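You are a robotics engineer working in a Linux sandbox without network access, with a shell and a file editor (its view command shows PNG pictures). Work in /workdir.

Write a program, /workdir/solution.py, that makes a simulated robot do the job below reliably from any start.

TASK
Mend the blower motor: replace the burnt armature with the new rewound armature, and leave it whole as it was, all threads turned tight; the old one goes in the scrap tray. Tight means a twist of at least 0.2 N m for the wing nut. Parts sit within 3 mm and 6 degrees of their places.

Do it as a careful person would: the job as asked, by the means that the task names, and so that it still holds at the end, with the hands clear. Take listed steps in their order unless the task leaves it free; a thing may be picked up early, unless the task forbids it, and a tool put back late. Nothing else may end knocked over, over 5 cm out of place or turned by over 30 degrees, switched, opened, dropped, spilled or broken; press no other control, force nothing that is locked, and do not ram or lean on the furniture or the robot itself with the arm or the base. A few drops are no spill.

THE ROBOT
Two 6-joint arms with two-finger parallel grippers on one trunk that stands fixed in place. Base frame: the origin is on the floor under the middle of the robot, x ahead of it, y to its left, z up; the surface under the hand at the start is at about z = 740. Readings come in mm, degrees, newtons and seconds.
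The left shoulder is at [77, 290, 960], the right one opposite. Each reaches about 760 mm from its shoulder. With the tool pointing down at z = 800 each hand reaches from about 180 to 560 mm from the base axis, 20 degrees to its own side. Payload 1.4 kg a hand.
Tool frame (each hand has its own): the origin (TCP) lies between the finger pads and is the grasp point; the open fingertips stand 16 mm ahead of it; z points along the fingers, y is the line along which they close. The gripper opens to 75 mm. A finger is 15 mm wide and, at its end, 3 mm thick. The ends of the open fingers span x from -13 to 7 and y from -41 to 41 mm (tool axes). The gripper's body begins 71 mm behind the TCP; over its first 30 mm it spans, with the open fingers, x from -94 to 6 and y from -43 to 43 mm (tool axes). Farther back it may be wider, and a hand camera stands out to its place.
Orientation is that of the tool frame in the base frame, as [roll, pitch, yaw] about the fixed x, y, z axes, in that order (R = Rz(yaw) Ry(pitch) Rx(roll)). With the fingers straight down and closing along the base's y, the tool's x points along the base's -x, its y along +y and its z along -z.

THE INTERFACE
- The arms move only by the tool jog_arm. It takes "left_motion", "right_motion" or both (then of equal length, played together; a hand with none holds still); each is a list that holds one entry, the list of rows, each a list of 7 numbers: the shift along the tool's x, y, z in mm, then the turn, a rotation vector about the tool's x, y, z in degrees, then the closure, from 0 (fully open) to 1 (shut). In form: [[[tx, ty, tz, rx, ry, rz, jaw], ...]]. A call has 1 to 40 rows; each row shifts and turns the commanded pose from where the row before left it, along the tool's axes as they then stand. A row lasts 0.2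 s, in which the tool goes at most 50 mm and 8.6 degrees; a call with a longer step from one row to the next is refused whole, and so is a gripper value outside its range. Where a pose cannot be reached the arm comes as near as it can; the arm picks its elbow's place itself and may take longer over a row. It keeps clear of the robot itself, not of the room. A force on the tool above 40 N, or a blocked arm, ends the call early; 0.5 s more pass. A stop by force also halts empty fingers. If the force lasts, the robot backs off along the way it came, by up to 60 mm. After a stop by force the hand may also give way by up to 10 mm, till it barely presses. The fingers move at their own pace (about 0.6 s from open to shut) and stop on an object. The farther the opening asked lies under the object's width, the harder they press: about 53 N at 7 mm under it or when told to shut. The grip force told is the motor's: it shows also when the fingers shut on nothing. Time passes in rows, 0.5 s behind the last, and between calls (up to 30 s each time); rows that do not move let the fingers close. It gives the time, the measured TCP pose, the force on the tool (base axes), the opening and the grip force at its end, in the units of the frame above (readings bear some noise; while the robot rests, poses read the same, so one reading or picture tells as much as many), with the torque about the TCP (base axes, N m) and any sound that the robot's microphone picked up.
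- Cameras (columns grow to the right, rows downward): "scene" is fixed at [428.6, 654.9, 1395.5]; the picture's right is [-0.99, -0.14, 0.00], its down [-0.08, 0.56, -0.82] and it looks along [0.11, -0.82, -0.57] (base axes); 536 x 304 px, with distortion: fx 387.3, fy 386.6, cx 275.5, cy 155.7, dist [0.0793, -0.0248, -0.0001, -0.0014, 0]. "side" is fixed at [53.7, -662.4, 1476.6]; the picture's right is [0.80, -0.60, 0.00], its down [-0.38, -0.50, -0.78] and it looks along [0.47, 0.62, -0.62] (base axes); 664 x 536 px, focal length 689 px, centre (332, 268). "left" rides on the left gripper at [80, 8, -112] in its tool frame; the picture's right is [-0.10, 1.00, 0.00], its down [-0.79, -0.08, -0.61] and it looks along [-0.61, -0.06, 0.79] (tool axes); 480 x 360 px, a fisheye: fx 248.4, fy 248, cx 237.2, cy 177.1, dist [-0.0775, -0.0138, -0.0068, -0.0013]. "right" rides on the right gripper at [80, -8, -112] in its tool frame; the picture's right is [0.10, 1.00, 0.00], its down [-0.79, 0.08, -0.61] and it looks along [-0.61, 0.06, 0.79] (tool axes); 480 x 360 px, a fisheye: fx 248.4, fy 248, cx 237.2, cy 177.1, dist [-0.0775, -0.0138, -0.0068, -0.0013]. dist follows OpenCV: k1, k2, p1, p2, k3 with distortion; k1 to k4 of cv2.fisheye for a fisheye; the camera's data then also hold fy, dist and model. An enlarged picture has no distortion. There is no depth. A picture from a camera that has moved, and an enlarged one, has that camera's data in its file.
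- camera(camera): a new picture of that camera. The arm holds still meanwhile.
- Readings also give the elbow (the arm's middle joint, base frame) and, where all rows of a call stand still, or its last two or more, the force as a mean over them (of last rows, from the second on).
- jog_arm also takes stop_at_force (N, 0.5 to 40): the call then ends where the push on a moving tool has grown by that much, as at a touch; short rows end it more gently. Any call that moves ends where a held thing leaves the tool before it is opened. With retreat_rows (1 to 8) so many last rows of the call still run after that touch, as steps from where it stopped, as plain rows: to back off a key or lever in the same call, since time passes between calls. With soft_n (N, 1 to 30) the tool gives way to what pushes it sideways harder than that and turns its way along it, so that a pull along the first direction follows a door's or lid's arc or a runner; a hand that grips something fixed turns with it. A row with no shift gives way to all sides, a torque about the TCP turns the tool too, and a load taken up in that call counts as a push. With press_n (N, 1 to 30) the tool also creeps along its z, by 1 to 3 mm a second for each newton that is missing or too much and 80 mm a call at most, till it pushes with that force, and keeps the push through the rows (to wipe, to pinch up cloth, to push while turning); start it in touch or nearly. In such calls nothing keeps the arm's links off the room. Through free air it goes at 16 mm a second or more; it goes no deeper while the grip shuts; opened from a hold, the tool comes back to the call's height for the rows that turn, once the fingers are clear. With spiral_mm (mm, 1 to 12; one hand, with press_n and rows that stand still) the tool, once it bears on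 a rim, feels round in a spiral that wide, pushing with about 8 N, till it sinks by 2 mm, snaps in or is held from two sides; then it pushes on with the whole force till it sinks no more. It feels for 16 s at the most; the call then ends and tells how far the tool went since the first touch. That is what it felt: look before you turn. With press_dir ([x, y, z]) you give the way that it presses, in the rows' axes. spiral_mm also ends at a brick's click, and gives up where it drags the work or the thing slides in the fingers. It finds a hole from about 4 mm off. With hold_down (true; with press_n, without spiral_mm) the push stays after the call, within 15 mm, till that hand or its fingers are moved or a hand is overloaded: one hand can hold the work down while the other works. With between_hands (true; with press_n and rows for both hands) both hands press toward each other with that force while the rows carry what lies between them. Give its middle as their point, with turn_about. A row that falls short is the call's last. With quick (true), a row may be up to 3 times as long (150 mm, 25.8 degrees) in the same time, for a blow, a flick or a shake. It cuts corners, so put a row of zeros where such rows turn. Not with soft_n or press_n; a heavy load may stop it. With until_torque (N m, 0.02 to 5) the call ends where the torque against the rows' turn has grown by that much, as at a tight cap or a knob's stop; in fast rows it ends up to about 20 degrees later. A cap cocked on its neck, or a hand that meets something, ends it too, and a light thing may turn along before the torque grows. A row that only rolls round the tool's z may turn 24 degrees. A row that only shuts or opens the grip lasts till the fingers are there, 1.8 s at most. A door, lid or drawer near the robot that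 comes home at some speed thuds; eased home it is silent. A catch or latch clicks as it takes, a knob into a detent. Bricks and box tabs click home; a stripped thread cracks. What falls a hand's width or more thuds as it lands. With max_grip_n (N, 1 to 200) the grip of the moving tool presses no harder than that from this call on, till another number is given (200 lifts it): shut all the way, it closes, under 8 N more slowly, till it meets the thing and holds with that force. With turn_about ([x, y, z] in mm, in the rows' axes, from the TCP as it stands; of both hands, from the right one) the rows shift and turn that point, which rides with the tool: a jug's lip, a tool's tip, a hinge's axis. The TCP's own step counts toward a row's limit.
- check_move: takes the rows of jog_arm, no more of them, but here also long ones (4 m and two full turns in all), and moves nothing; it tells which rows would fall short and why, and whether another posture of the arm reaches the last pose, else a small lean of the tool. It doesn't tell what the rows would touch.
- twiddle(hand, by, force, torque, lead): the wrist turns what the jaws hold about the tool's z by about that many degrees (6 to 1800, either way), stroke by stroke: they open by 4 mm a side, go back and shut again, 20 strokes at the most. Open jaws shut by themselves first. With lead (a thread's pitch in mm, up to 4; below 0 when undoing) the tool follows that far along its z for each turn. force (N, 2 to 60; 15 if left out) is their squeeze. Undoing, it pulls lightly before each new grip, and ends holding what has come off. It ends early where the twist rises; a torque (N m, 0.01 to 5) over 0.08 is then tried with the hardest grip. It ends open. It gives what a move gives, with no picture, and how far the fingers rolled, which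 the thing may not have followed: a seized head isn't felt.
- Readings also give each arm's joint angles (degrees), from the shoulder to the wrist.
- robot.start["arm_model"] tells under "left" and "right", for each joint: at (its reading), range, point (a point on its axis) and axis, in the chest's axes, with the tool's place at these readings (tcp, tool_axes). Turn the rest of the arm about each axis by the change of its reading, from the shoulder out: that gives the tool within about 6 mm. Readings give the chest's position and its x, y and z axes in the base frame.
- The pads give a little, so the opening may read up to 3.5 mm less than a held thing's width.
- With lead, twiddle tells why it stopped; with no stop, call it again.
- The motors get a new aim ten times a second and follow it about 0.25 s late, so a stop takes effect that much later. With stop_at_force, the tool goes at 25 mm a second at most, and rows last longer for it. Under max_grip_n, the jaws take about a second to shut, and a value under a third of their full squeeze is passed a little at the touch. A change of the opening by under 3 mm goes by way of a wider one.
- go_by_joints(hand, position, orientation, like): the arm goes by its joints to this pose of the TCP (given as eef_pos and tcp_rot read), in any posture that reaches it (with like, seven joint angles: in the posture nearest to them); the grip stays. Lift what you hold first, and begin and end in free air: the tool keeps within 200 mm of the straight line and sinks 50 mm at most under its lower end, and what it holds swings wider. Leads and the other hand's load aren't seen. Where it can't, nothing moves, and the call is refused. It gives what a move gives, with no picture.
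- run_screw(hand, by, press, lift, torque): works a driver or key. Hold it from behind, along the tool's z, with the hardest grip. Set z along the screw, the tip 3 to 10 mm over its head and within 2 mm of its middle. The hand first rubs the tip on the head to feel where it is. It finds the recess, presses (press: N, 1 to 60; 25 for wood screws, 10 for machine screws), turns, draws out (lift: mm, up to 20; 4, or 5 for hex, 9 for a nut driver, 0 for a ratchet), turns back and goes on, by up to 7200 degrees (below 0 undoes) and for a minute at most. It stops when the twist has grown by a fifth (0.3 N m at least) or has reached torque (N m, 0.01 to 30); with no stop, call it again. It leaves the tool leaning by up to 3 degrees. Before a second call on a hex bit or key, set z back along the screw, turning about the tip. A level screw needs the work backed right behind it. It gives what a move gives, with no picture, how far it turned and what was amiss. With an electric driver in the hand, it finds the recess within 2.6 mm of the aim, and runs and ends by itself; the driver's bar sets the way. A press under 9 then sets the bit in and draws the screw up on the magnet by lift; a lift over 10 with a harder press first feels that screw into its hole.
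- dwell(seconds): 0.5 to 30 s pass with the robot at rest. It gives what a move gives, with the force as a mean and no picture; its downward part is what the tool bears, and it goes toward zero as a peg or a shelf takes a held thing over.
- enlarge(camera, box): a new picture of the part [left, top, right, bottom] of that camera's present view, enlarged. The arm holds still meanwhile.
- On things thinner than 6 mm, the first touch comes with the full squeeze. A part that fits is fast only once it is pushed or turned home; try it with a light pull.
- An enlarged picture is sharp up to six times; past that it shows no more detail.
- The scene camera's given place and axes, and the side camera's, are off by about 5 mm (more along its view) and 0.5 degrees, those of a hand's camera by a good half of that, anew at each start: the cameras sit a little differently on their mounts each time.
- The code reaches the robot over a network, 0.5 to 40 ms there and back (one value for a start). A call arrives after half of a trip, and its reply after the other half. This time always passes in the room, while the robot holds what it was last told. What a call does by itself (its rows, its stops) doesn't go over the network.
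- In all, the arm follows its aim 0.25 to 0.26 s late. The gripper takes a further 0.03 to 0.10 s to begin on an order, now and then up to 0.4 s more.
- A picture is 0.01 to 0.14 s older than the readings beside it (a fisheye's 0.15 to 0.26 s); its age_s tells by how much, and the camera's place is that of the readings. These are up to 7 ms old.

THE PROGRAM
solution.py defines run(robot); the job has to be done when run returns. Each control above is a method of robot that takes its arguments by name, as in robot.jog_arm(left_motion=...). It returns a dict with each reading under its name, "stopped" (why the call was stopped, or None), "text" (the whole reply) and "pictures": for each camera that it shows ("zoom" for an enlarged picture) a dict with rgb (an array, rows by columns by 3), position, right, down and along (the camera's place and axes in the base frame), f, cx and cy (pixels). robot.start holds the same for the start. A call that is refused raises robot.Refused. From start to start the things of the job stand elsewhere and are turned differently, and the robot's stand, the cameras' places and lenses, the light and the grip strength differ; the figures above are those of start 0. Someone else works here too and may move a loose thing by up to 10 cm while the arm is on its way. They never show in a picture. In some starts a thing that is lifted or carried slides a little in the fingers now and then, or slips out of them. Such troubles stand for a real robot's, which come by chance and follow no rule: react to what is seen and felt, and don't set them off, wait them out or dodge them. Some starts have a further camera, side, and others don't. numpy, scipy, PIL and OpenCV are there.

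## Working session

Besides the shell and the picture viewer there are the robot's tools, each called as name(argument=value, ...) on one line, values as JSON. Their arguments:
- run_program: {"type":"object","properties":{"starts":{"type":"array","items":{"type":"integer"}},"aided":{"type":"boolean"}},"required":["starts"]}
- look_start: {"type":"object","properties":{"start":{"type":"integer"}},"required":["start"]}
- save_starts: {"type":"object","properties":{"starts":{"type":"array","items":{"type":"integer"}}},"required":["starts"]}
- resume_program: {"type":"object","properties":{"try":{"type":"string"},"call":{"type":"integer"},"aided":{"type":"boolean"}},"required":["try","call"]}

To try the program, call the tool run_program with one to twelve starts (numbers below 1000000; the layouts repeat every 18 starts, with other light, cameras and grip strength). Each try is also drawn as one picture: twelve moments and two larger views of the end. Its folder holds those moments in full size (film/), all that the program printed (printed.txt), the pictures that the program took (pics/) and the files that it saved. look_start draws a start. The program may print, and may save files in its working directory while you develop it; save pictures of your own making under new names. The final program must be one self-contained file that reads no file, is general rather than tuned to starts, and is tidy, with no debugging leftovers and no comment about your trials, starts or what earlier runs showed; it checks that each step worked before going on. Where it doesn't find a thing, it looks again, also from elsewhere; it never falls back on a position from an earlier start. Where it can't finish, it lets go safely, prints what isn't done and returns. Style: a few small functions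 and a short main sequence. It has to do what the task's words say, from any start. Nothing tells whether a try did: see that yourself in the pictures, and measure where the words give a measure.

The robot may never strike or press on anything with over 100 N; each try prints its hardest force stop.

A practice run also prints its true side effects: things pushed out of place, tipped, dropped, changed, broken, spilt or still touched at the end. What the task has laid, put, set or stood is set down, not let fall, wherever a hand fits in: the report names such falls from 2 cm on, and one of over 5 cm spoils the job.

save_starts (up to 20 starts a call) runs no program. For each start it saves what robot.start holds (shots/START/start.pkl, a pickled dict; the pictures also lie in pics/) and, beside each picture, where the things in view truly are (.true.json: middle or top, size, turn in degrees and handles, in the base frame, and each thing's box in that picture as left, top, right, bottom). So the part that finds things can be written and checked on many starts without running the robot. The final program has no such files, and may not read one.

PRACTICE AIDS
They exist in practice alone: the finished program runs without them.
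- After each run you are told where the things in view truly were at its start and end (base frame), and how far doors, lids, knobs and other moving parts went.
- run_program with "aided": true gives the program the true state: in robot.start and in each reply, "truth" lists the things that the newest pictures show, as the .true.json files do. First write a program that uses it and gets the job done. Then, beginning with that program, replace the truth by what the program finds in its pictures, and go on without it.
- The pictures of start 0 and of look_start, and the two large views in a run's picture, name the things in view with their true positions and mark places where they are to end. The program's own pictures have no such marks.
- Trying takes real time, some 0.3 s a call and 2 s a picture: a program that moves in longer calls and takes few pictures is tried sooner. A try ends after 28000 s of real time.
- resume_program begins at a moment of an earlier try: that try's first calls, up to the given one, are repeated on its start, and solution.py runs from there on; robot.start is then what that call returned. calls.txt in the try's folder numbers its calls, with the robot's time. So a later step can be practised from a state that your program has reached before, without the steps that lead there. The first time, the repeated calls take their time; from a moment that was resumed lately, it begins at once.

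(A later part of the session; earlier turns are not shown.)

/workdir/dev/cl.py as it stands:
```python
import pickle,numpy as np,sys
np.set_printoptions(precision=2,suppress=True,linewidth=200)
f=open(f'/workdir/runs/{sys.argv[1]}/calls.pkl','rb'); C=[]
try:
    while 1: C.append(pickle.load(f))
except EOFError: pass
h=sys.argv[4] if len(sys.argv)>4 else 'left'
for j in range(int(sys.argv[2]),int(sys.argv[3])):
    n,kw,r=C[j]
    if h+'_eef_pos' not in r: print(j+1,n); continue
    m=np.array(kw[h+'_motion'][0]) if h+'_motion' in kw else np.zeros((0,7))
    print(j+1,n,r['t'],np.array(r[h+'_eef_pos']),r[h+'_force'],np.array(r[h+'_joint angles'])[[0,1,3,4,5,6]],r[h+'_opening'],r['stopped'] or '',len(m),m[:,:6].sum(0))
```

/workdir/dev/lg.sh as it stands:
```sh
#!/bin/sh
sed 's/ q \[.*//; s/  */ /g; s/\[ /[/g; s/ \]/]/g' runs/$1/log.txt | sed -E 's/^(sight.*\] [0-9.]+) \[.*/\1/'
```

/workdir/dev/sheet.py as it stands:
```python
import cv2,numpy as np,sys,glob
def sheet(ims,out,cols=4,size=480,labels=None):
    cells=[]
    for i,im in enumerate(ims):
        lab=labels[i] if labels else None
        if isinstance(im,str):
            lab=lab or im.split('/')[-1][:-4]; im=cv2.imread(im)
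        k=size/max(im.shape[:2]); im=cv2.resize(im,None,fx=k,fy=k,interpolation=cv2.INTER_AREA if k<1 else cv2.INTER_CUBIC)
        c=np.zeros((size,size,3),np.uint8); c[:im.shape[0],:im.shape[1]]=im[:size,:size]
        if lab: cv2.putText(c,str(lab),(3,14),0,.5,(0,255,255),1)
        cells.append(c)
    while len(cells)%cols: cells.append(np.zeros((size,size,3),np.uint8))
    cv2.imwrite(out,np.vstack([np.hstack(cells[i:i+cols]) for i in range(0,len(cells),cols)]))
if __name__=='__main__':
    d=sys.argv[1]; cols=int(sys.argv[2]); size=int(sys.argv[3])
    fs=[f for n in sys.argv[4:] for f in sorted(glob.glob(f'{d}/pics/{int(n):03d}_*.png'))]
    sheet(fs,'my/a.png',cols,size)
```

run_program(starts=[90,91,92,94,95,96,97,99,100,103,104,105])

```text
start 90: the program ran to its end; ended at 1445 s after 860 calls; force stops 0; side effects: none; picture: runs/050_start90/film.png
truly, at the start (base frame, mm): rewound armature middle [634.0, 115.0, 796.0], turned 174.0 degrees; brush bridge middle [497.0, 70.0, 831.0], turned -90.0 degrees; wing nut middle [497.0, 116.0, 848.0], turned -90.0 degrees; wing nut middle [497.0, 24.0, 848.0], turned -90.0 degrees; burnt armature middle [497.0, 70.0, 806.0], turned -90.0 degrees; scrap top [515.0, -350.0, 744.0], turned -90.0 degrees; scrap tray middle [515.0, -350.0, 755.0], turned -90.0 degrees
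truly, at the end (base frame, mm): rewound armature middle [497.0, 70.0, 806.0], turned 178.0 degrees; brush bridge middle [497.0, 70.0, 831.0], turned -90.0 degrees; wing nut middle [497.0, 116.0, 848.0], turned -137.0 degrees; wing nut middle [497.0, 24.0, 848.0], turned -138.0 degrees; burnt armature middle [518.0, -345.0, 767.0], turned -21.0 degrees; scrap top [515.0, -350.0, 744.0], turned -90.0 degrees; scrap tray middle [515.0, -350.0, 755.0], turned -90.0 degrees
Trouble: the right arm cannot follow a path.
The motor is mended.

start 91: the program ran to its end; ended at 1375 s after 813 calls; force stops 0; side effects: none; picture: runs/050_start91/film.png
truly, at the start (base frame, mm): rewound armature middle [447.0, 308.0, 796.0], turned -38.0 degrees; brush bridge middle [547.0, 220.0, 831.0], turned -90.0 degrees; wing nut middle [547.0, 266.0, 848.0], turned -90.0 degrees; wing nut middle [547.0, 174.0, 848.0], turned -90.0 degrees; burnt armature middle [547.0, 220.0, 806.0], turned -90.0 degrees; scrap top [565.0, -200.0, 744.0], turned -90.0 degrees; scrap tray middle [565.0, -200.0, 755.0], turned -90.0 degrees
truly, at the end (base frame, mm): rewound armature middle [547.0, 220.0, 806.0], turned -35.0 degrees; brush bridge middle [546.0, 221.0, 831.0], turned -90.0 degrees; wing nut middle [547.0, 266.0, 848.0], turned -147.0 degrees; wing nut middle [547.0, 174.0, 848.0], turned -125.0 degrees; burnt armature middle [552.0, -188.0, 767.0], turned 69.0 degrees; scrap top [565.0, -200.0, 744.0], turned -90.0 degrees; scrap tray middle [565.0, -200.0, 755.0], turned -90.0 degrees
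The motor is mended.

start 92: the program ran to its end; ended at 1338 s after 787 calls; force stops 0; side effects: none; picture: runs/050_start92/film.png
truly, at the start (base frame, mm): rewound armature middle [583.0, 224.0, 796.0], turned 44.0 degrees; brush bridge middle [497.0, 70.0, 831.0], turned -90.0 degrees; wing nut middle [497.0, 116.0, 848.0], turned -90.0 degrees; wing nut middle [497.0, 24.0, 848.0], turned -90.0 degrees; burnt armature middle [497.0, 70.0, 806.0], turned -90.0 degrees; scrap top [515.0, -350.0, 744.0], turned -90.0 degrees; scrap tray middle [515.0, -350.0, 755.0], turned -90.0 degrees
truly, at the end (base frame, mm): rewound armature middle [497.0, 70.0, 806.0], turned 40.0 degrees; brush bridge middle [497.0, 70.0, 831.0], turned -90.0 degrees; wing nut middle [497.0, 116.0, 848.0], turned -127.0 degrees; wing nut middle [497.0, 24.0, 848.0], turned -137.0 degrees; burnt armature middle [523.0, -342.0, 767.0], turned -22.0 degrees; scrap top [515.0, -350.0, 744.0], turned -90.0 degrees; scrap tray middle [515.0, -350.0, 755.0], turned -90.0 degrees
Trouble: the wing nut is not where it was.
The motor is mended.

start 94: the program ran to its end; ended at 1387 s after 971 calls; force stops 0; side effects: none; picture: runs/050_start94/film.png
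truly, at the start (base frame, mm): rewound armature middle [591.0, 6.0, 796.0], turned -89.0 degrees; brush bridge middle [497.0, 70.0, 831.0], turned -90.0 degrees; wing nut middle [497.0, 116.0, 848.0], turned -90.0 degrees; wing nut middle [497.0, 24.0, 848.0], turned -90.0 degrees; burnt armature middle [497.0, 70.0, 806.0], turned -90.0 degrees; scrap top [515.0, -350.0, 744.0], turned -90.0 degrees; scrap tray middle [515.0, -350.0, 755.0], turned -90.0 degrees
truly, at the end (base frame, mm): rewound armature middle [497.0, 70.0, 806.0], turned -91.0 degrees; brush bridge middle [329.0, 36.0, 754.0], turned -30.0 degrees; wing nut middle [353.0, 182.0, 749.0], turned -76.0 degrees; wing nut middle [353.0, 112.0, 749.0], turned -90.0 degrees; burnt armature middle [527.0, -330.0, 767.0], turned -21.0 degrees; scrap top [515.0, -349.0, 744.0], turned -90.0 degrees; scrap tray middle [515.0, -349.0, 755.0], turned -90.0 degrees
Trouble: missed the wing nut.
Trouble: the wing nut is not where it was.
Trouble: the brush bridge slipped out.
Trouble: cannot find the brush bridge.
Trouble: cannot find the brush bridge.
Trouble: cannot find the brush bridge.
Trouble: cannot find the brush bridge.
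Trouble: cannot find the brush bridge.
Not done: put the bridge back; tighten the first wing nut; tighten the second wing nut.

start 95: the program ran to its end; ended at 1309 s after 788 calls; force stops 0; side effects: bl bridge is still touched; picture: runs/050_start95/film.png
truly, at the start (base frame, mm): rewound armature middle [528.0, 309.0, 796.0], turned -10.0 degrees; brush bridge middle [497.0, 170.0, 831.0], turned -90.0 degrees; wing nut middle [497.0, 216.0, 848.0], turned -90.0 degrees; wing nut middle [497.0, 124.0, 848.0], turned -90.0 degrees; burnt armature middle [497.0, 170.0, 806.0], turned -90.0 degrees; scrap top [515.0, -250.0, 744.0], turned -90.0 degrees; scrap tray middle [515.0, -250.0, 755.0], turned -90.0 degrees; leaflet middle [721.0, 202.0, 873.0], turned -104.0 degrees
truly, at the end (base frame, mm): rewound armature middle [497.0, 170.0, 806.0], turned -1.0 degrees; brush bridge middle [380.0, 322.0, 784.0], turned 164.0 degrees; wing nut middle [354.0, 147.0, 749.0], turned -78.0 degrees; wing nut middle [358.0, 217.0, 749.0], turned -93.0 degrees; burnt armature middle [527.0, -264.0, 767.0], turned -144.0 degrees; scrap top [515.0, -250.0, 744.0], turned -90.0 degrees; leaflet middle [721.0, 202.0, 873.0], turned -104.0 degrees; scrap tray middle [515.0, -250.0, 755.0], turned -90.0 degrees
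Trouble: the wing nut does not go home.
Trouble: the brush bridge slipped out.
Trouble: cannot find the brush bridge.
Trouble: cannot find the brush bridge.
Trouble: cannot see how the brush bridge sits in the hand.
Trouble: the brush bridge does not go home.
Trouble: the brush bridge does not go home.
Trouble: the brush bridge does not go home.
Trouble: the brush bridge does not go home.
Trouble: the brush bridge does not go home.
Not done: put the bridge back; tighten the first wing nut; tighten the second wing nut.
Trouble: cannot see how the brush bridge sits in the hand.
Trouble: cannot see how the brush bridge sits in the hand.
Trouble: cannot see how the brush bridge sits in the hand.

start 96: the program ran to its end; ended at 1177 s after 622 calls; force stops 0; side effects: none; picture: runs/050_start96/film.png
truly, at the start (base frame, mm): rewound armature middle [515.0, 36.0, 796.0], turned -153.0 degrees; brush bridge middle [497.0, 170.0, 831.0], turned -90.0 degrees; wing nut middle [497.0, 216.0, 848.0], turned -90.0 degrees; wing nut middle [497.0, 124.0, 848.0], turned -90.0 degrees; burnt armature middle [497.0, 170.0, 806.0], turned -90.0 degrees; scrap top [515.0, -250.0, 744.0], turned -90.0 degrees; scrap tray middle [515.0, -250.0, 755.0], turned -90.0 degrees
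truly, at the end (base frame, mm): rewound armature middle [497.0, 170.0, 806.0], turned -151.0 degrees; brush bridge middle [497.0, 170.0, 831.0], turned -90.0 degrees; wing nut middle [497.0, 216.0, 848.0], turned 69.0 degrees; wing nut middle [497.0, 124.0, 848.0], turned -143.0 degrees; burnt armature middle [527.0, -268.0, 767.0], turned -148.0 degrees; scrap top [515.0, -250.0, 744.0], turned -90.0 degrees; scrap tray middle [515.0, -250.0, 755.0], turned -90.0 degrees
The motor is mended.

start 97: the program ran to its end; ended at 1266 s after 697 calls; force stops 0; side effects: none; picture: runs/050_start97/film.png
truly, at the start (base frame, mm): rewound armature middle [552.0, -124.0, 796.0], turned 157.0 degrees; brush bridge middle [497.0, 120.0, 831.0], turned -90.0 degrees; wing nut middle [497.0, 166.0, 848.0], turned -90.0 degrees; wing nut middle [497.0, 74.0, 848.0], turned -90.0 degrees; burnt armature middle [497.0, 120.0, 806.0], turned -90.0 degrees; scrap top [515.0, -300.0, 744.0], turned -90.0 degrees; scrap tray middle [515.0, -300.0, 755.0], turned -90.0 degrees
truly, at the end (base frame, mm): rewound armature middle [497.0, 120.0, 806.0], turned -146.0 degrees; brush bridge middle [497.0, 119.0, 831.0], turned -90.0 degrees; wing nut middle [497.0, 166.0, 848.0], turned -121.0 degrees; wing nut middle [497.0, 74.0, 848.0], turned -132.0 degrees; burnt armature middle [522.0, -320.0, 767.0], turned -156.0 degrees; scrap top [515.0, -301.0, 744.0], turned -90.0 degrees; scrap tray middle [515.0, -301.0, 755.0], turned -90.0 degrees
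Trouble: the right arm cannot follow a path.
Trouble: the new armature slipped out.
solution.py:311: RuntimeWarning: overflow encountered in square
  near = 1 / (1 + (picture.edge_distances[way, pixels[..., 1], pixels[..., 0]] / blur) ** 2)
Trouble: the wing nut is not where it was.
The motor is mended.

start 99: the program ran to its end; ended at 1333 s after 781 calls; force stops 0; side effects: none; picture: runs/050_start99/film.png
truly, at the start (base frame, mm): rewound armature middle [517.0, -97.0, 804.0], turned -147.0 degrees; brush bridge middle [497.0, 120.0, 831.0], turned -90.0 degrees; wing nut middle [497.0, 166.0, 848.0], turned -90.0 degrees; wing nut middle [497.0, 74.0, 848.0], turned -90.0 degrees; burnt armature middle [497.0, 120.0, 806.0], turned -90.0 degrees; scrap top [515.0, -300.0, 744.0], turned -90.0 degrees; scrap tray middle [515.0, -300.0, 755.0], turned -90.0 degrees
truly, at the end (base frame, mm): rewound armature middle [497.0, 120.0, 806.0], turned -133.0 degrees; brush bridge middle [497.0, 120.0, 831.0], turned -89.0 degrees; wing nut middle [497.0, 166.0, 848.0], turned -119.0 degrees; wing nut middle [497.0, 74.0, 848.0], turned -130.0 degrees; burnt armature middle [522.0, -318.0, 767.0], turned -160.0 degrees; scrap top [515.0, -300.0, 744.0], turned -90.0 degrees; scrap tray middle [515.0, -300.0, 755.0], turned -90.0 degrees
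Trouble: missed the wing nut.
Trouble: the right arm cannot follow a path.
Trouble: the left arm stopped in row 5 (left hand): the held thing left the tool; the commanded pose is now the measured one.
The motor is mended.

start 100: the program ran to its end; ended at 1092 s after 749 calls; force stops 0; side effects: none; picture: runs/050_start100/film.png
truly, at the start (base frame, mm): rewound armature middle [425.0, 126.0, 796.0], turned -35.0 degrees; brush bridge middle [497.0, 220.0, 831.0], turned -90.0 degrees; wing nut middle [497.0, 266.0, 848.0], turned -90.0 degrees; wing nut middle [497.0, 174.0, 848.0], turned -90.0 degrees; burnt armature middle [497.0, 220.0, 806.0], turned -90.0 degrees; scrap top [515.0, -200.0, 744.0], turned -90.0 degrees; scrap tray middle [515.0, -200.0, 755.0], turned -90.0 degrees
truly, at the end (base frame, mm): rewound armature middle [497.0, 220.0, 806.0], turned -35.0 degrees; brush bridge middle [423.0, 416.0, 753.0], turned -166.0 degrees; wing nut middle [377.0, 332.0, 749.0], turned -74.0 degrees; wing nut middle [357.0, 259.0, 749.0], turned -75.0 degrees; burnt armature middle [541.0, -185.0, 767.0], turned -16.0 degrees; scrap top [515.0, -200.0, 744.0], turned -90.0 degrees; scrap tray middle [515.0, -200.0, 755.0], turned -90.0 degrees
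Trouble: the wing nut slipped out.
Trouble: the brush bridge slipped out.
Trouble: the brush bridge slipped out.
Trouble: cannot find the brush bridge.
Trouble: cannot find the brush bridge.
Trouble: cannot find the brush bridge.
Trouble: cannot find the brush bridge.
Not done: put the bridge back; tighten the first wing nut; tighten the second wing nut.

start 103: the program ran to its end; ended at 1135 s after 597 calls; force stops 0; side effects: none; picture: runs/050_start103/film.png
truly, at the start (base frame, mm): rewound armature middle [484.0, 92.0, 796.0], turned -54.0 degrees; brush bridge middle [497.0, 220.0, 831.0], turned -90.0 degrees; wing nut middle [497.0, 266.0, 848.0], turned -90.0 degrees; wing nut middle [497.0, 174.0, 848.0], turned -90.0 degrees; burnt armature middle [497.0, 220.0, 806.0], turned -90.0 degrees; scrap top [515.0, -200.0, 744.0], turned -90.0 degrees; scrap tray middle [515.0, -200.0, 755.0], turned -90.0 degrees
truly, at the end (base frame, mm): rewound armature middle [497.0, 220.0, 806.0], turned -58.0 degrees; brush bridge middle [498.0, 220.0, 831.0], turned -90.0 degrees; wing nut middle [497.0, 266.0, 848.0], turned -147.0 degrees; wing nut middle [497.0, 174.0, 848.0], turned 170.0 degrees; burnt armature middle [531.0, -183.0, 767.0], turned 0.0 degrees; scrap top [515.0, -198.0, 744.0], turned -90.0 degrees; scrap tray middle [515.0, -198.0, 755.0], turned -90.0 degrees
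Trouble: the brush bridge slipped out.
The motor is mended.

start 104: the program ran to its end; ended at 1390 s after 802 calls; force stops 0; side effects: none; picture: runs/050_start104/film.png
truly, at the start (base frame, mm): rewound armature middle [389.0, 115.0, 796.0], turned 137.0 degrees; brush bridge middle [497.0, 120.0, 831.0], turned -90.0 degrees; wing nut middle [497.0, 166.0, 848.0], turned -90.0 degrees; wing nut middle [497.0, 74.0, 848.0], turned -90.0 degrees; burnt armature middle [497.0, 120.0, 806.0], turned -90.0 degrees; scrap top [515.0, -300.0, 744.0], turned -90.0 degrees; scrap tray middle [515.0, -300.0, 755.0], turned -90.0 degrees
truly, at the end (base frame, mm): rewound armature middle [497.0, 120.0, 806.0], turned 142.0 degrees; brush bridge middle [497.0, 120.0, 831.0], turned -90.0 degrees; wing nut middle [497.0, 166.0, 848.0], turned -127.0 degrees; wing nut middle [497.0, 74.0, 848.0], turned -130.0 degrees; burnt armature middle [528.0, -279.0, 767.0], turned -26.0 degrees; scrap top [515.0, -300.0, 744.0], turned -90.0 degrees; scrap tray middle [515.0, -300.0, 755.0], turned -90.0 degrees
Trouble: missed the wing nut.
Trouble: the wing nut is not where it was.
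The motor is mended.

start 105: the program ran to its end; ended at 1209 s after 645 calls; force stops 0; side effects: none; picture: runs/050_start105/film.png
truly, at the start (base frame, mm): rewound armature middle [269.0, 179.0, 796.0], turned 8.0 degrees; brush bridge middle [447.0, 170.0, 831.0], turned -90.0 degrees; wing nut middle [447.0, 216.0, 848.0], turned -90.0 degrees; wing nut middle [447.0, 124.0, 848.0], turned -90.0 degrees; burnt armature middle [447.0, 170.0, 806.0], turned -90.0 degrees; scrap top [465.0, -250.0, 744.0], turned -90.0 degrees; scrap tray middle [465.0, -250.0, 755.0], turned -90.0 degrees
truly, at the end (base frame, mm): rewound armature middle [447.0, 170.0, 806.0], turned 10.0 degrees; brush bridge middle [447.0, 170.0, 831.0], turned -90.0 degrees; wing nut middle [447.0, 216.0, 848.0], turned -120.0 degrees; wing nut middle [447.0, 124.0, 848.0], turned -120.0 degrees; burnt armature middle [472.0, -237.0, 767.0], turned 138.0 degrees; scrap top [465.0, -250.0, 744.0], turned -90.0 degrees; scrap tray middle [465.0, -250.0, 755.0], turned -90.0 degrees
The motor is mended.
```

```bash
cd /workdir; for s in 94 95 97 99 100 103; do echo == $s; sh dev/lg.sh 050_start$s | grep -B5 "TROUBLE.*\(slipped\|left the tool\)" | grep -v "^sight\|DUMP" | cut -c1-190; done
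```

```text
== 94
refine brush bridge [-1.58 -0.18 0.89 0.35 0.08 0.07] 0.76 place [2.57 0.25 8.42 -116.35 -116.26 21.35]
lower brush bridge tool z [-0. -0.35 -0.94] y [1. 0.01 -0.01] axis [0. 0. 1.]
travel left [493.93 74.74 905.49] level [900. 900.] spare 0.4 [11.31 18.7]
 !! 500 jog_arm ['stopped in row 10 (left hand): the held thing left the tool; the commanded pose is now the measured one']
#501 831s STOPPED stopped in row 10 (left hand): the held thing left the tool; the commanded pose is now the measured one at [327.46 14.65 877.12] F [1.2, 0.3, 0.6] M [0.01, 0.01, 0.02] o 0.
TROUBLE 501 the brush bridge slipped out
== 95
refine brush bridge [0.08 -2.32 -1.65 1. 0.15 0.06] 0.96 place [1.08 -0.12 10.5 -118.53 118.91 -16.7]
lower brush bridge tool z [-0.27 -0.07 -0.96] y [-0.25 0.97 -0.] axis [0. -0. 1.]
travel left [354.35 342.44 785.89] level [936. 936.] spare 2.0 [15.47 24.09]
 !! 227 jog_arm ['heard: thud', 'stopped in row 27 (left hand): the held thing left the tool; the commanded pose is now the measured one']
#228 451s STOPPED stopped in row 27 (left hand): the held thing left the tool; the commanded pose is now the measured one at [399.63 295.61 924.67] F [-1.3, 0.4, -0.3] M [0.05, -0.02, -0.04]
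TROUBLE 228 the brush bridge slipped out
== 97
refine new armature [-0.63 0.01 -0.02 0.39 -1.33 -0.32] 0.6 place [60.09 0.84 83.13 0.49 -141.17 0.41]
lower new armature tool z [0.44 0.44 -0.78] y [-0.71 0.7 -0.01] axis [0. 0. 1.]
travel right [483.83 115.02 917.63] level [977. 977.] spare 0.7 [14.79 16.97]
 !! 321 jog_arm ['stopped in row 12 (right hand): the held thing left the tool; the commanded pose is now the measured one']
#322 576s STOPPED stopped in row 12 (right hand): the held thing left the tool; the commanded pose is now the measured one at [550.05 -122.94 996.84] F [1.5, 0.5, 0.4] M [-0.01, 0.04, 0.05] 
TROUBLE 322 the new armature slipped out
== 99
twists [0] 100.18
twists [0] 99.68
twists [0. 0.01 0.07 0.05 0.08 0.06 0.06 0. 0.05 0.07 0.09] 99.17
 !! 753 jog_arm ['stopped in row 5 (left hand): the held thing left the tool; the commanded pose is now the measured one']
#754 1290s STOPPED stopped in row 5 (left hand): the held thing left the tool; the commanded pose is now the measured one at [514.08 169.48 858.98] F [-0.1, -0.2, 0.2] M [0.0, -0.07, -0.03] 
TROUBLE 754 the left arm stopped in row 5 (left hand): the held thing left the tool; the commanded pose is now the measured one
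== 100
refine wing nut [0.81 -1. 0.29 1.13 -0.31 -0.22] 0.91 place [0.87 -0.09 19.75 -124.88 -125.69 4.32]
lower wing nut tool z [0.07 0.02 -1.] y [-0.27 0.96 -0.] axis [-0. 0. 1.]
travel left [349.5 322.16 779.76] level [895. 895.] spare 2.0 [11.9 24.]
 !! 197 jog_arm ['stopped in row 14 (left hand): the held thing left the tool; the commanded pose is now the measured one']
#198 399s STOPPED stopped in row 14 (left hand): the held thing left the tool; the commanded pose is now the measured one at [351.08 321.37 780.73] F [-0.7, 0.9, 0.5] M [-0.01, 0.02, -0.01] 
TROUBLE 198 the wing nut slipped out
--
refine brush bridge [-0.23 0.33 -0.3 0.03 -0.01 0.15] 0.81 place [0.15 -0.05 9.74 -127.24 127.2 0.33]
lower brush bridge tool z [-0.01 -0. -1.] y [-1. 0.01 0.01] axis [0. 0. 1.]
travel left [470.74 213.31 906.24] level [936. 936.] spare 2.0 [18.9 18.44]
 !! 352 jog_arm ['heard: thud', 'stopped in row 15 (left hand): the held thing left the tool; the commanded pose is now the measured one']
#353 639s STOPPED stopped in row 15 (left hand): the held thing left the tool; the commanded pose is now the measured one at [406.25 409.1 929.94] F [-0.6, -0.1, -0.3] M [0.03, 0.0, 0.0] o 0
TROUBLE 353 the brush bridge slipped out
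--
refine brush bridge [0.37 -0.9 -0.23 0.02 -0.06 -0.06] 0.83 place [0.58 -0.01 9.98 -127.35 -127.09 -0.13]
lower brush bridge tool z [-0. -0. -1.] y [1. -0.01 -0.] axis [0. 0. 1.]
travel left [470.72 212.55 906.48] level [936. 936.] spare 2.0 [20.11 18.44]
 !! 384 jog_arm ['stopped in row 10 (left hand): the held thing left the tool; the commanded pose is now the measured one']
#385 684s STOPPED stopped in row 10 (left hand): the held thing left the tool; the commanded pose is now the measured one at [406.61 410.18 884.68] F [0.1, -0.7, -0.2] M [0.01, 0.03, -0.03] 
TROUBLE 385 the brush bridge slipped out
== 103
refine brush bridge [0.1 -0.04 -0.19 -0.13 -0.38 -0.11] 0.93 place [-0.12 0.18 90.88 -0.57 -0.48 -0.]
#201 397s at grip at [499.64 219.12 840.57] [0.5 -0.07 0.8 -0.09 0.08 -0.02] F [-0.6, 0.3, 0.1] M [0.02, -0.01, -0.01] o 47.4 0.1
#202 398s shut at [499.55 219.22 840.47] [0.42 0.03 0.7 -0.08 0.14 -0.02] F [-1.7, 0.1, -0.1] M [-0.01, -0.01, -0.01] o 28.5 56.7
 !! 203 jog_arm ['stopped in row 17 (left hand): the held thing left the tool; the commanded pose is now the measured one']
#204 404s STOPPED stopped in row 17 (left hand): the held thing left the tool; the commanded pose is now the measured one at [499.24 220.44 903.58] F [-0.3, 0.3, 0.4] M [0.01, 0.03, 0.02] o 
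TROUBLE 204 the brush bridge slipped out
```

```bash
cd /workdir; for s in 94 95 100; do echo == $s; sh dev/lg.sh 050_start$s | grep -A400 "TROUBLE.*bridge slipped" | grep "hunches\|turns\|found\|TROUBLE" | head -12 | cut -c1-190; ls runs/050_start$s | grep "spot\|wide" | sed -n '9,30p' | tr '\n' ' '; done; python3 dev/cl.py 050_start100 349 354; python3 dev/cl.py 050_start100 380 386
```

```text
== 94
TROUBLE 501 the brush bridge slipped out
hunches brush bridge [[336, 48], [348, 116], [348, 184]] [0.11 0.15 0.16]
 turns [(0, 0.15), (1, 0.13), (5, 0.11), (6, 0.11), (2, 0.1)] in view True 1
 turns [(6, 0.18), (7, 0.14), (11, 0.14), (10, 0.13), (4, 0.12)] in view False -1
 turns [(3, 0.38), (6, 0.35), (5, 0.34), (4, 0.33), (7, 0.24)] in view True 40
hunches brush bridge [[348, 112], [348, 180]] [0.15 0.13]
 turns [(3, 0.4), (6, 0.39), (5, 0.38), (4, 0.38), (7, 0.27)] in view True 33
 turns [(2, 0.16), (11, 0.16), (1, 0.16), (3, 0.15), (9, 0.14)] in view True -1
hunches brush bridge [[332, 44], [348, 120], [348, 188]] [0.16 0.15 0.15]
 turns [(6, 0.45), (4, 0.45), (3, 0.44), (5, 0.44), (2, 0.42)] in view True 40
 turns [(11, 0.15), (1, 0.15), (0, 0.14), (10, 0.14), (2, 0.09)] in view True -1
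 turns [(0, 0.18), (9, 0.16), (10, 0.14), (1, 0.13), (6, 0.12)] in view True -1
v009_wide_scrap_tray.jpg v010_spot.jpg v011_wide_new_armature.jpg v012_spot.jpg v013_wide_scrap_tray.jpg v014_spot.jpg v015_wide_scrap_tray.jpg v016_spot.jpg v045_wide_wing_nut.jpg v046_spot.jpg v063_wide_burnt_armature.jpg v064_spot.jpg v071_wide_brush_bridge.jpg v072_spot.jpg v073_spot.jpg v074_spot.jpg v076_wide_brush_bridge.jpg v077_spot.jpg v078_spot.jpg v080_wide_brush_bridge.jpg v081_spot.jpg v082_spot.jpg == 95
TROUBLE 228 the brush bridge slipped out
hunches brush bridge [[368, 160], [368, 228]] [0.16 0.16]
 turns [(10, 0.38), (9, 0.36), (11, 0.28), (0, 0.26), (8, 0.24)] in view True 0
 turns [(11, 0.17), (0, 0.13), (7, 0.13), (10, 0.13), (6, 0.11)] in view True -1
hunches brush bridge [[368, 156], [368, 228]] [0.15 0.16]
 turns [(10, 0.22), (3, 0.2), (8, 0.15), (4, 0.13), (9, 0.1)] in view False 1
 turns [(11, 0.25), (1, 0.24), (0, 0.24), (2, 0.18), (10, 0.14)] in view True 0
hunches brush bridge [[368, 164], [368, 232]] [0.15 0.16]
 turns [(10, 0.33), (9, 0.31), (8, 0.28), (11, 0.27), (1, 0.24)] in view True -1
 turns [(0, 0.16), (2, 0.15), (1, 0.14), (10, 0.14), (9, 0.12)] in view True -1
hunches brush bridge [] []
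hunches brush bridge [[364, 160], [368, 232]] [0.16 0.16]
v009_spot.jpg v029_wide_brush_bridge.jpg v030_spot.jpg v031_spot.jpg v033_wide_brush_bridge.jpg v034_spot.jpg v035_spot.jpg v037_wide_brush_bridge.jpg v038_spot.jpg v039_spot.jpg v041_wide_brush_bridge.jpg v043_wide_brush_bridge.jpg v044_spot.jpg v045_spot.jpg v047_wide_brush_bridge.jpg v048_spot.jpg v049_spot.jpg v051_wide_brush_bridge.jpg v052_spot.jpg v053_spot.jpg v055_wide_brush_bridge.jpg v057_wide_brush_bridge.jpg == 100
TROUBLE 353 the brush bridge slipped out
hunches brush bridge [[332, 248], [348, 320], [412, 424]] [0.18 0.15 0.28]
 turns [(7, 0.8), (8, 0.8), (6, 0.79), (9, 0.42), (10, 0.39)] in view False 40
 turns [(0, 0.14), (10, 0.14), (2, 0.13), (5, 0.12), (3, 0.12)] in view True -1
 turns [(6, 0.92), (7, 0.28), (5, 0.26), (10, 0.21), (8, 0.2)] in view True 38
found brush bridge [405.8 411.58 755.72] [0. -0. 1.] 107.0
TROUBLE 385 the brush bridge slipped out
hunches brush bridge [[328, 248], [348, 320]] [0.17 0.15]
 turns [(1, 0.13), (11, 0.13), (3, 0.12), (0, 0.1), (2, 0.1)] in view True 0
 turns [(6, 0.34), (7, 0.3), (5, 0.27), (10, 0.19), (11, 0.17)] in view True 9
hunches brush bridge [[328, 240]] [0.1]
 turns [(4, 0.13), (6, 0.11), (5, 0.08), (7, 0.07), (2, 0.07)] in view False 5
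v009_wide_scrap_tray.jpg v010_spot.jpg v030_wide_wing_nut.jpg v031_spot.jpg v041_wide_burnt_armature.jpg v042_spot.jpg v049_wide_brush_bridge.jpg v050_spot.jpg v051_spot.jpg v052_spot.jpg v055_wide_brush_bridge.jpg v056_spot.jpg v057_spot.jpg v059_wide_brush_bridge.jpg v060_spot.jpg v062_wide_brush_bridge.jpg v063_spot.jpg v064_spot.jpg v065_spot.jpg v068_wide_brush_bridge.jpg v070_wide_brush_bridge.jpg v071_spot.jpg 350 dwell 633.4 [430.1 429.  780.4] [0.9, 0.1, -0.3] [-18.3  41.9  93.5  38.7  91.4  -2.6] 28.6  0 [0. 0. 0. 0. 0. 0.]
351 enlarge
352 jog_arm 637.3 [429.  427.6 928.9] [1.1, -0.2, -0.3] [-18.2  31.9  74.6  68.1  91.4  -2.4] 0.0 stopped in row 15 (left hand): the held thing left the tool; the commanded pose is now the measured one 16 [ -14.91    4.69 -146.89   -0.02    0.42    0.02]
353 dwell 638.8 [429.  427.6 929. ] [-0.6, -0.1, -0.3] [-18.2  31.9  74.6  68.1  91.4  -2.4] 0.0  0 [0. 0. 0. 0. 0. 0.]
354 jog_arm 639.9 [429.1 427.8 929. ] [1.3, 0.4, 0.1] [-18.2  31.9  74.6  68.1  91.4  -2.5] 25.0  2 [-0.  0.  0. -0.  0.  0.]
381 jog_arm 678.6 [428.2 427.9 782. ] [1.1, 0.5, -1.9] [-18.6  41.2  94.4  38.3  91.   -1.6] 28.6  10 [ -2.24   0.24 -19.94  -0.05   0.03   0.03]
382 dwell 679.7 [428.2 427.9 782. ] [1.1, 0.3, -1.3] [-18.6  41.2  94.4  38.3  91.   -1.6] 28.6  0 [0. 0. 0. 0. 0. 0.]
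383 enlarge
384 jog_arm 682.5 [429.2 427.6 884.5] [1.0, 0.1, 1.2] [-18.5  32.5  83.8  57.4  91.   -1.5] 0.0 stopped in row 10 (left hand): the held thing left the tool; the commanded pose is now the measured one 16 [ -16.43    3.29 -145.5     0.03    0.36    0.03]
385 dwell 684.0 [429.  427.6 884.5] [0.1, -0.7, -0.2] [-18.5  32.5  83.8  57.4  91.   -1.5] 0.0  0 [0. 0. 0. 0. 0. 0.]
386 jog_arm 685.2 [428.8 427.5 884.3] [-0.3, 0.2, -0.1] [-18.5  32.5  83.8  57.5  91.   -1.5] 25.0  2 [ 0.  0.  0. -0. -0. -0.]
```

```bash
cd /workdir; export PYTHONPATH=$PYTHONPATH:dev; python3 -c "
from sheet import sheet
R='runs/050_start'
sheet([R+'94/v071_wide_brush_bridge.jpg',R+'94/v082_spot.jpg',R+'95/v029_wide_brush_bridge.jpg',R+'95/v033_wide_brush_bridge.jpg',R+'100/v055_wide_brush_bridge.jpg',R+'100/v062_wide_brush_bridge.jpg'],'my/a.png',3,560)"; sh dev/lg.sh 050_start95 | grep -A400 "TROUBLE.*bridge slipped" | grep -A30 "found" | grep -v "^sight \(motor\|scrap\|rest\|new\|wing\)" | head -24 | cut -c1-190
```

```text
found brush bridge [407.72 312.76 755.59] [0. 0. 1.] 148.0
DUMP step3.pkl 443
travel left [380. 90. 990.] level [990. 990.] spare 5.0 [25. 25.]
sight brush bridge [0.29 -0.23 -0.56 -0.21 0.01 0.07] 0.78
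plan burnt armature ('right', np.float64(25.0), 'lean', 50)
travel left [270. 300. 1020.] level [988. 988.] spare 5.0 [25. 25.]
travel right [380. -90. 990.] level [990. 990.] spare 5.0 [25. 25.]
travel right [475.24 166.04 883.15] level [891. 891.] spare 2.0 [25. 18.95]
refine burnt armature [0.28 0.18 -0.33 -0.74 0.93 -1.35] 0.83 place [0.29 0.17 9.67 -0.71 0.96 -1.35]
refine burnt armature [0.06 0. 0. 0.09 0.18 0.] 0.77 place [0.35 0.17 9.68 -0.62 1.13 -1.34]
#470 703s at grip at [505.64 185.04 854.8] [-0.91 0.08 0.94 0.05 0.07 0.11] F [-0.8, 0.5, 0.5] M [0.01, 0.03, -0.01] o 36.0 0.0
#471 704s shut at [505.67 185.17 854.79] [-0.89 0.21 0.93 0.09 0.02 0.11] F [2.1, 0.9, 0.7] M [-0.09, 0.03, 0.01] o 7.5 60.1
#472 709s lifted at [506.58 185.45 912.32] [0.91 0.28 -7.47 -0.28 0.1 -0.03] F [3.4, 3.4, -2.6] M [-0.03, 0.03, -0.01] o 7.5 59.9
refine burnt armature [-1.73 -0.18 -0.04 0.65 -1.18 0.58] 0.68 place [73.95 -0.08 73. 33.62 -127.81 -15.38]
lower burnt armature tool z [0.12 0.43 -0.89] y [0.49 0.76 0.43] axis [0.57 -0.65 0.5]
travel right [564.11 -266.15 834.6] level [979. 942.] spare 1.4 [10.47 16.43]
refine burnt armature [-0.52 -0.04 0.79 -0.26 -0.39 -0.01] 0.71 place [73.92 -0.32 72.76 33.53 -128.29 -15.42]
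 aim [11.02 0.68 28.68 -0.79 -1.53 -0.02]
--
found burnt armature [548.75 -248.56 769.36] [0.61 -0.79 -0.03] 38.0
DUMP step4.pkl 496
travel right [380. -90. 990.] level [990. 990.] spare 5.0 [25. 25.]
plan new armature ('left', np.float64(30.0), 'lean', 20)
travel right [270. -300. 1020.] level [992. 992.] spare 5.0 [25. 25.]
```

View /workdir/my/a.png

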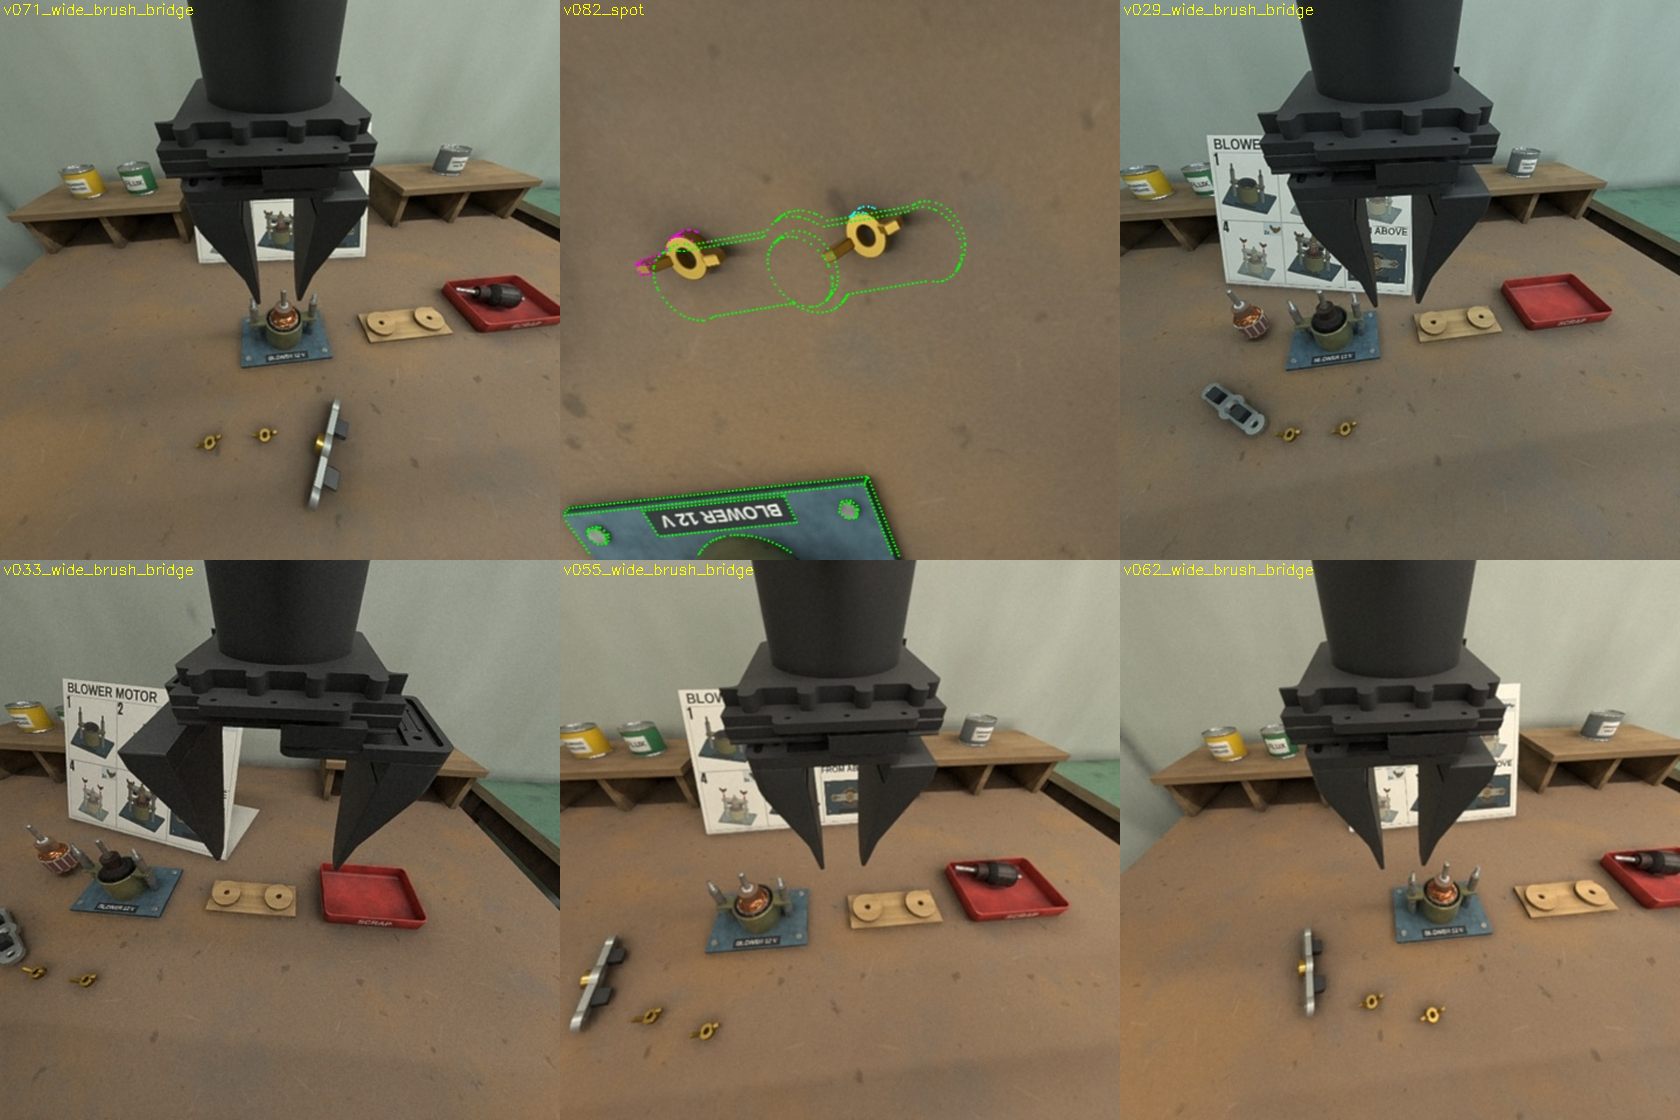

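```bash
cd /workdir; for s in 90 92 94 95 97 99 104; do echo == $s; sh dev/lg.sh 050_start$s | grep -v "^sight motor\|DUMP\|sway" | grep -B4 "TROUBLE.*\(wing nut is not\|missed\|cannot follow\|nut does not go\)" | cut -c1-175; done
```

```text
== 90
refine burnt armature [0.27 0.07 -0.46 -0.11 0.7 -2.79] 0.77 place [0.27 0.07 9.54 -0.1 0.71 -2.79]
refine burnt armature [0.34 0.01 -0.21 0.01 0.32 -1.77] 0.78 place [0.61 0.08 9.33 -0.09 1.04 -4.56]
#386 645s at grip at [502.34 68.25 852.97] [0.51 -0.76 -1.12 -0.2 -0.06 -0.01] F [-0.2, 1.0, 0.5] M [-0.02, 0.0, -0.02] o 36.0 0.0
#387 646s shut at [501.81 69.11 850.29] [-0.02 0.1 -3.8 0.03 -0.03 0.1] F [1.5, 1.3, -0.3] M [0.19, -0.04, 0.04] o 7.2 53.2
TROUBLE 387 the right arm cannot follow a path
== 92
#84 142s bad grasp -79 False z 100.71 at [486.56 20.79 862.77] [-0.47 0.42 0.94 -0.08 0.45 0.14] F [-1.8, -0.1, -0.7] M [0.03, -0.02, 0.03] o 30.5 54.0
refine wing nut [-0.4 -0.03 0.06 0.03 -0.85 11.67] 0.53 place [-0.4 -46.03 100.77 0.62 -0.69 -67.21]
#88 146s bad grasp -79 False z 100.77 at [486.88 20.6 862.41] [-0.32 0.38 -0.99 -0.11 0.53 0.08] F [-1.8, 0.3, 0.1] M [-0.02, -0.04, 0.02] o 30.5 53.8
refine wing nut [0.16 0.06 0.05 -0.22 1.33 -13.01] 0.41 place [-0.4 -46.03 100.77 0.62 -0.69 -67.21]
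TROUBLE 91 the wing nut is not where it was
== 94
#124 202s bad grasp -79 False z 101.81 at [489.7 30.2 865.] [-0.62 -0.01 0.23 0.08 0.16 -0.15] F [0.9, -0.2, 0.0] M [0.0, -0.01, 0.04] o 30.6 59.2
refine wing nut [0.05 -0.03 -0.06 0.17 -0.31 0.77] 0.46 place [-0.32 -46.12 101.75 0.62 -1.18 -67.]
#128 206s bad grasp -79 False z 101.75 at [489.56 31.19 862.42] [-0.76 0.93 -1.3 0.2 0.18 -0.11] F [0.2, 0.6, 0.4] M [0.01, -0.02, -0.03] o 30.3 59.5
refine wing nut [-0. -0. 0.09 -0.29 -0.59 -0.42] 0.47 place [-0.32 -46.12 101.84 0.7 -1.87 -67.41]
TROUBLE 131 missed the wing nut
--
refine wing nut [-0.72 -0.31 0.13 0.93 -0.96 -37.87] 0.52 place [-1.04 -46.43 101.97 1.5 -2.41 -105.3]
refine wing nut [0.59 0.18 -0.34 0.72 -0.12 1.35] 0.47 place [-0.45 -46.26 101.62 2.14 -1.81 -103.96]
#147 238s bad grasp -14 True z 101.62 at [490.38 28.03 861.7] [0.85 -0.5 0.58 0.01 -0.26 -0.1] F [1.6, -0.7, -0.5] M [0.02, 0.04, 0.01] o 13.3 58.7
refine wing nut [-0.4 0.02 -2.01 -0.3 -0.22 1.57] 0.34 place [-0.45 -46.26 101.62 2.14 -1.81 -103.96]
TROUBLE 150 the wing nut is not where it was
== 95
travel left [368.74 226.63 777.85] level [893. 893.] spare 2.0 [8.82 24.]
refine wing nut [0.68 0.14 -0.7 0.06 -0.08 0.03] 0.93 place [0.77 -0.05 18.63 -122.98 -123. 9.38]
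 aim [-5.9 0.27 18.98 0.1 0.45 -0.21]
#97 203s down at [365.67 229.06 771.59] [-1.4 0.34 13.02 0.07 1.11 -0.09] F [-2.6, 0.6, 17.5] M [0.02, -0.06, 0.02] o 30.3 59.4
TROUBLE 97 the wing nut does not go home
== 97
refine burnt armature [0.32 0.18 -0.59 -0.87 1.19 -1.38] 0.75 place [0.32 0.18 9.42 -0.87 1.19 -1.38]
refine burnt armature [0.25 0.15 -0.86 -0.16 0.6 -0.25] 0.75 place [0.57 0.34 8.55 -1.04 1.78 -1.63]
#265 500s at grip at [484.53 116.46 853.43] [-0.8 -0.17 0.7 -0.04 0.16 -0.12] F [1.9, 2.0, 0.5] M [0.0, 0.01, 0.0] o 35.8 0.1
#266 502s shut at [484.04 116.84 853.23] [-1.29 0.21 0.5 -0.08 0.15 -0.11] F [-0.6, -1.7, -0.6] M [0.0, 0.02, -0.01] o 7.4 56.6
TROUBLE 266 the right arm cannot follow a path
--
wrench left 10 180 -25.0 10
plan wing nut ('left', np.float64(29.5), 'lean', 10)
travel left [342.11 155.8 802.92] level [891. 891.] spare 10.1 [40. 30.11]
sight wing nut [0.1 0.68 0.44 0.02 0. -0.] 0.01
TROUBLE 450 the wing nut is not where it was
== 99
#63 100s bad grasp -69 False z 99.79 at [498.03 65.86 861.15] [-0.07 0.46 -1.19 0.02 0.01 -0.06] F [-2.9, 1.1, -0.5] M [-0.03, -0.03, 0.0] o 30.6 55.5
refine wing nut [-0.04 0.04 0.17 -0.07 -0.09 -12.13] 0.53 place [-0.26 -46.04 99.96 -0.19 -0.13 -101.12]
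#67 104s bad grasp -69 False z 99.96 at [497.67 65.53 861.36] [-0.35 0.26 -0.15 -0.03 -0. -0.08] F [-1.6, 0.7, -0.6] M [-0.01, -0.02, 0.02] o 30.6 56.1
refine wing nut [-0.27 -0.1 0.08 0.11 -1.28 -3.15] 0.5 place [-0.53 -46.14 100.04 1.03 -0.93 -104.27]
TROUBLE 70 missed the wing nut
--
refine burnt armature [0.51 0.48 -0.51 -4.11 -2.99 -1.25] 0.77 place [56.61 -0.76 90.47 36.92 -142.59 -12.]
 aim [-6.76 -13.27 14.34 -6.59 -4.48 -1.21]
#378 645s down at [526.62 -355.86 806.98] [0.05 -1.64 -2.27 -0.12 -0.48 -0.02] F [-4.5, 0.8, -2.2] M [-0.24, -0.03, 0.0] o 7.6 56.0
#379 647s opened at [526.33 -356.66 805.79] F [-6.3, 1.9, 0.3] M [-0.07, -0.03, 0.02] o 36.4 0.0
TROUBLE 379 the right arm cannot follow a path
== 104
#103 172s bad grasp -75 False z 101.74 at [510.04 87.26 865.84] [-0.49 0.98 0.86 -0.11 0.38 0.23] F [-3.3, 2.1, 0.6] M [0.0, -0.17, -0.04] o 30.6 53.2
refine wing nut [0.15 0.07 0.03 0.31 0.36 0.24] 0.5 place [-0.3 -45.94 101.77 0.22 0.59 -82.92]
#108 177s bad grasp -75 False z 101.77 at [510.08 86.38 863.9] [-0.4 0.05 -0.1 -0.33 0.33 0.25] F [-1.8, 1.7, 0.2] M [-0.03, -0.05, 0.0] o 30.6 54.2
refine wing nut [-0.14 -0. 0.02 -0.16 -0.96 -0.68] 0.62 place [-0.44 -45.94 101.79 0.74 -0.34 -83.6]
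TROUBLE 111 missed the wing nut
--
sight new armature [0.23 0.45 -1.04 -0.24 -0.14 0.14] 0.78
wrench left 20 90 -25.0 12
travel left [494.8 83.53 903.66] level [904. 904.] spare 5.0 [25. 25.]
refine wing nut [0.1 -0.08 0.33 0.33 -0.08 -2.29] 0.38 place [-0.44 -45.94 101.79 0.74 -0.34 -83.6]
TROUBLE 122 the wing nut is not where it was
```

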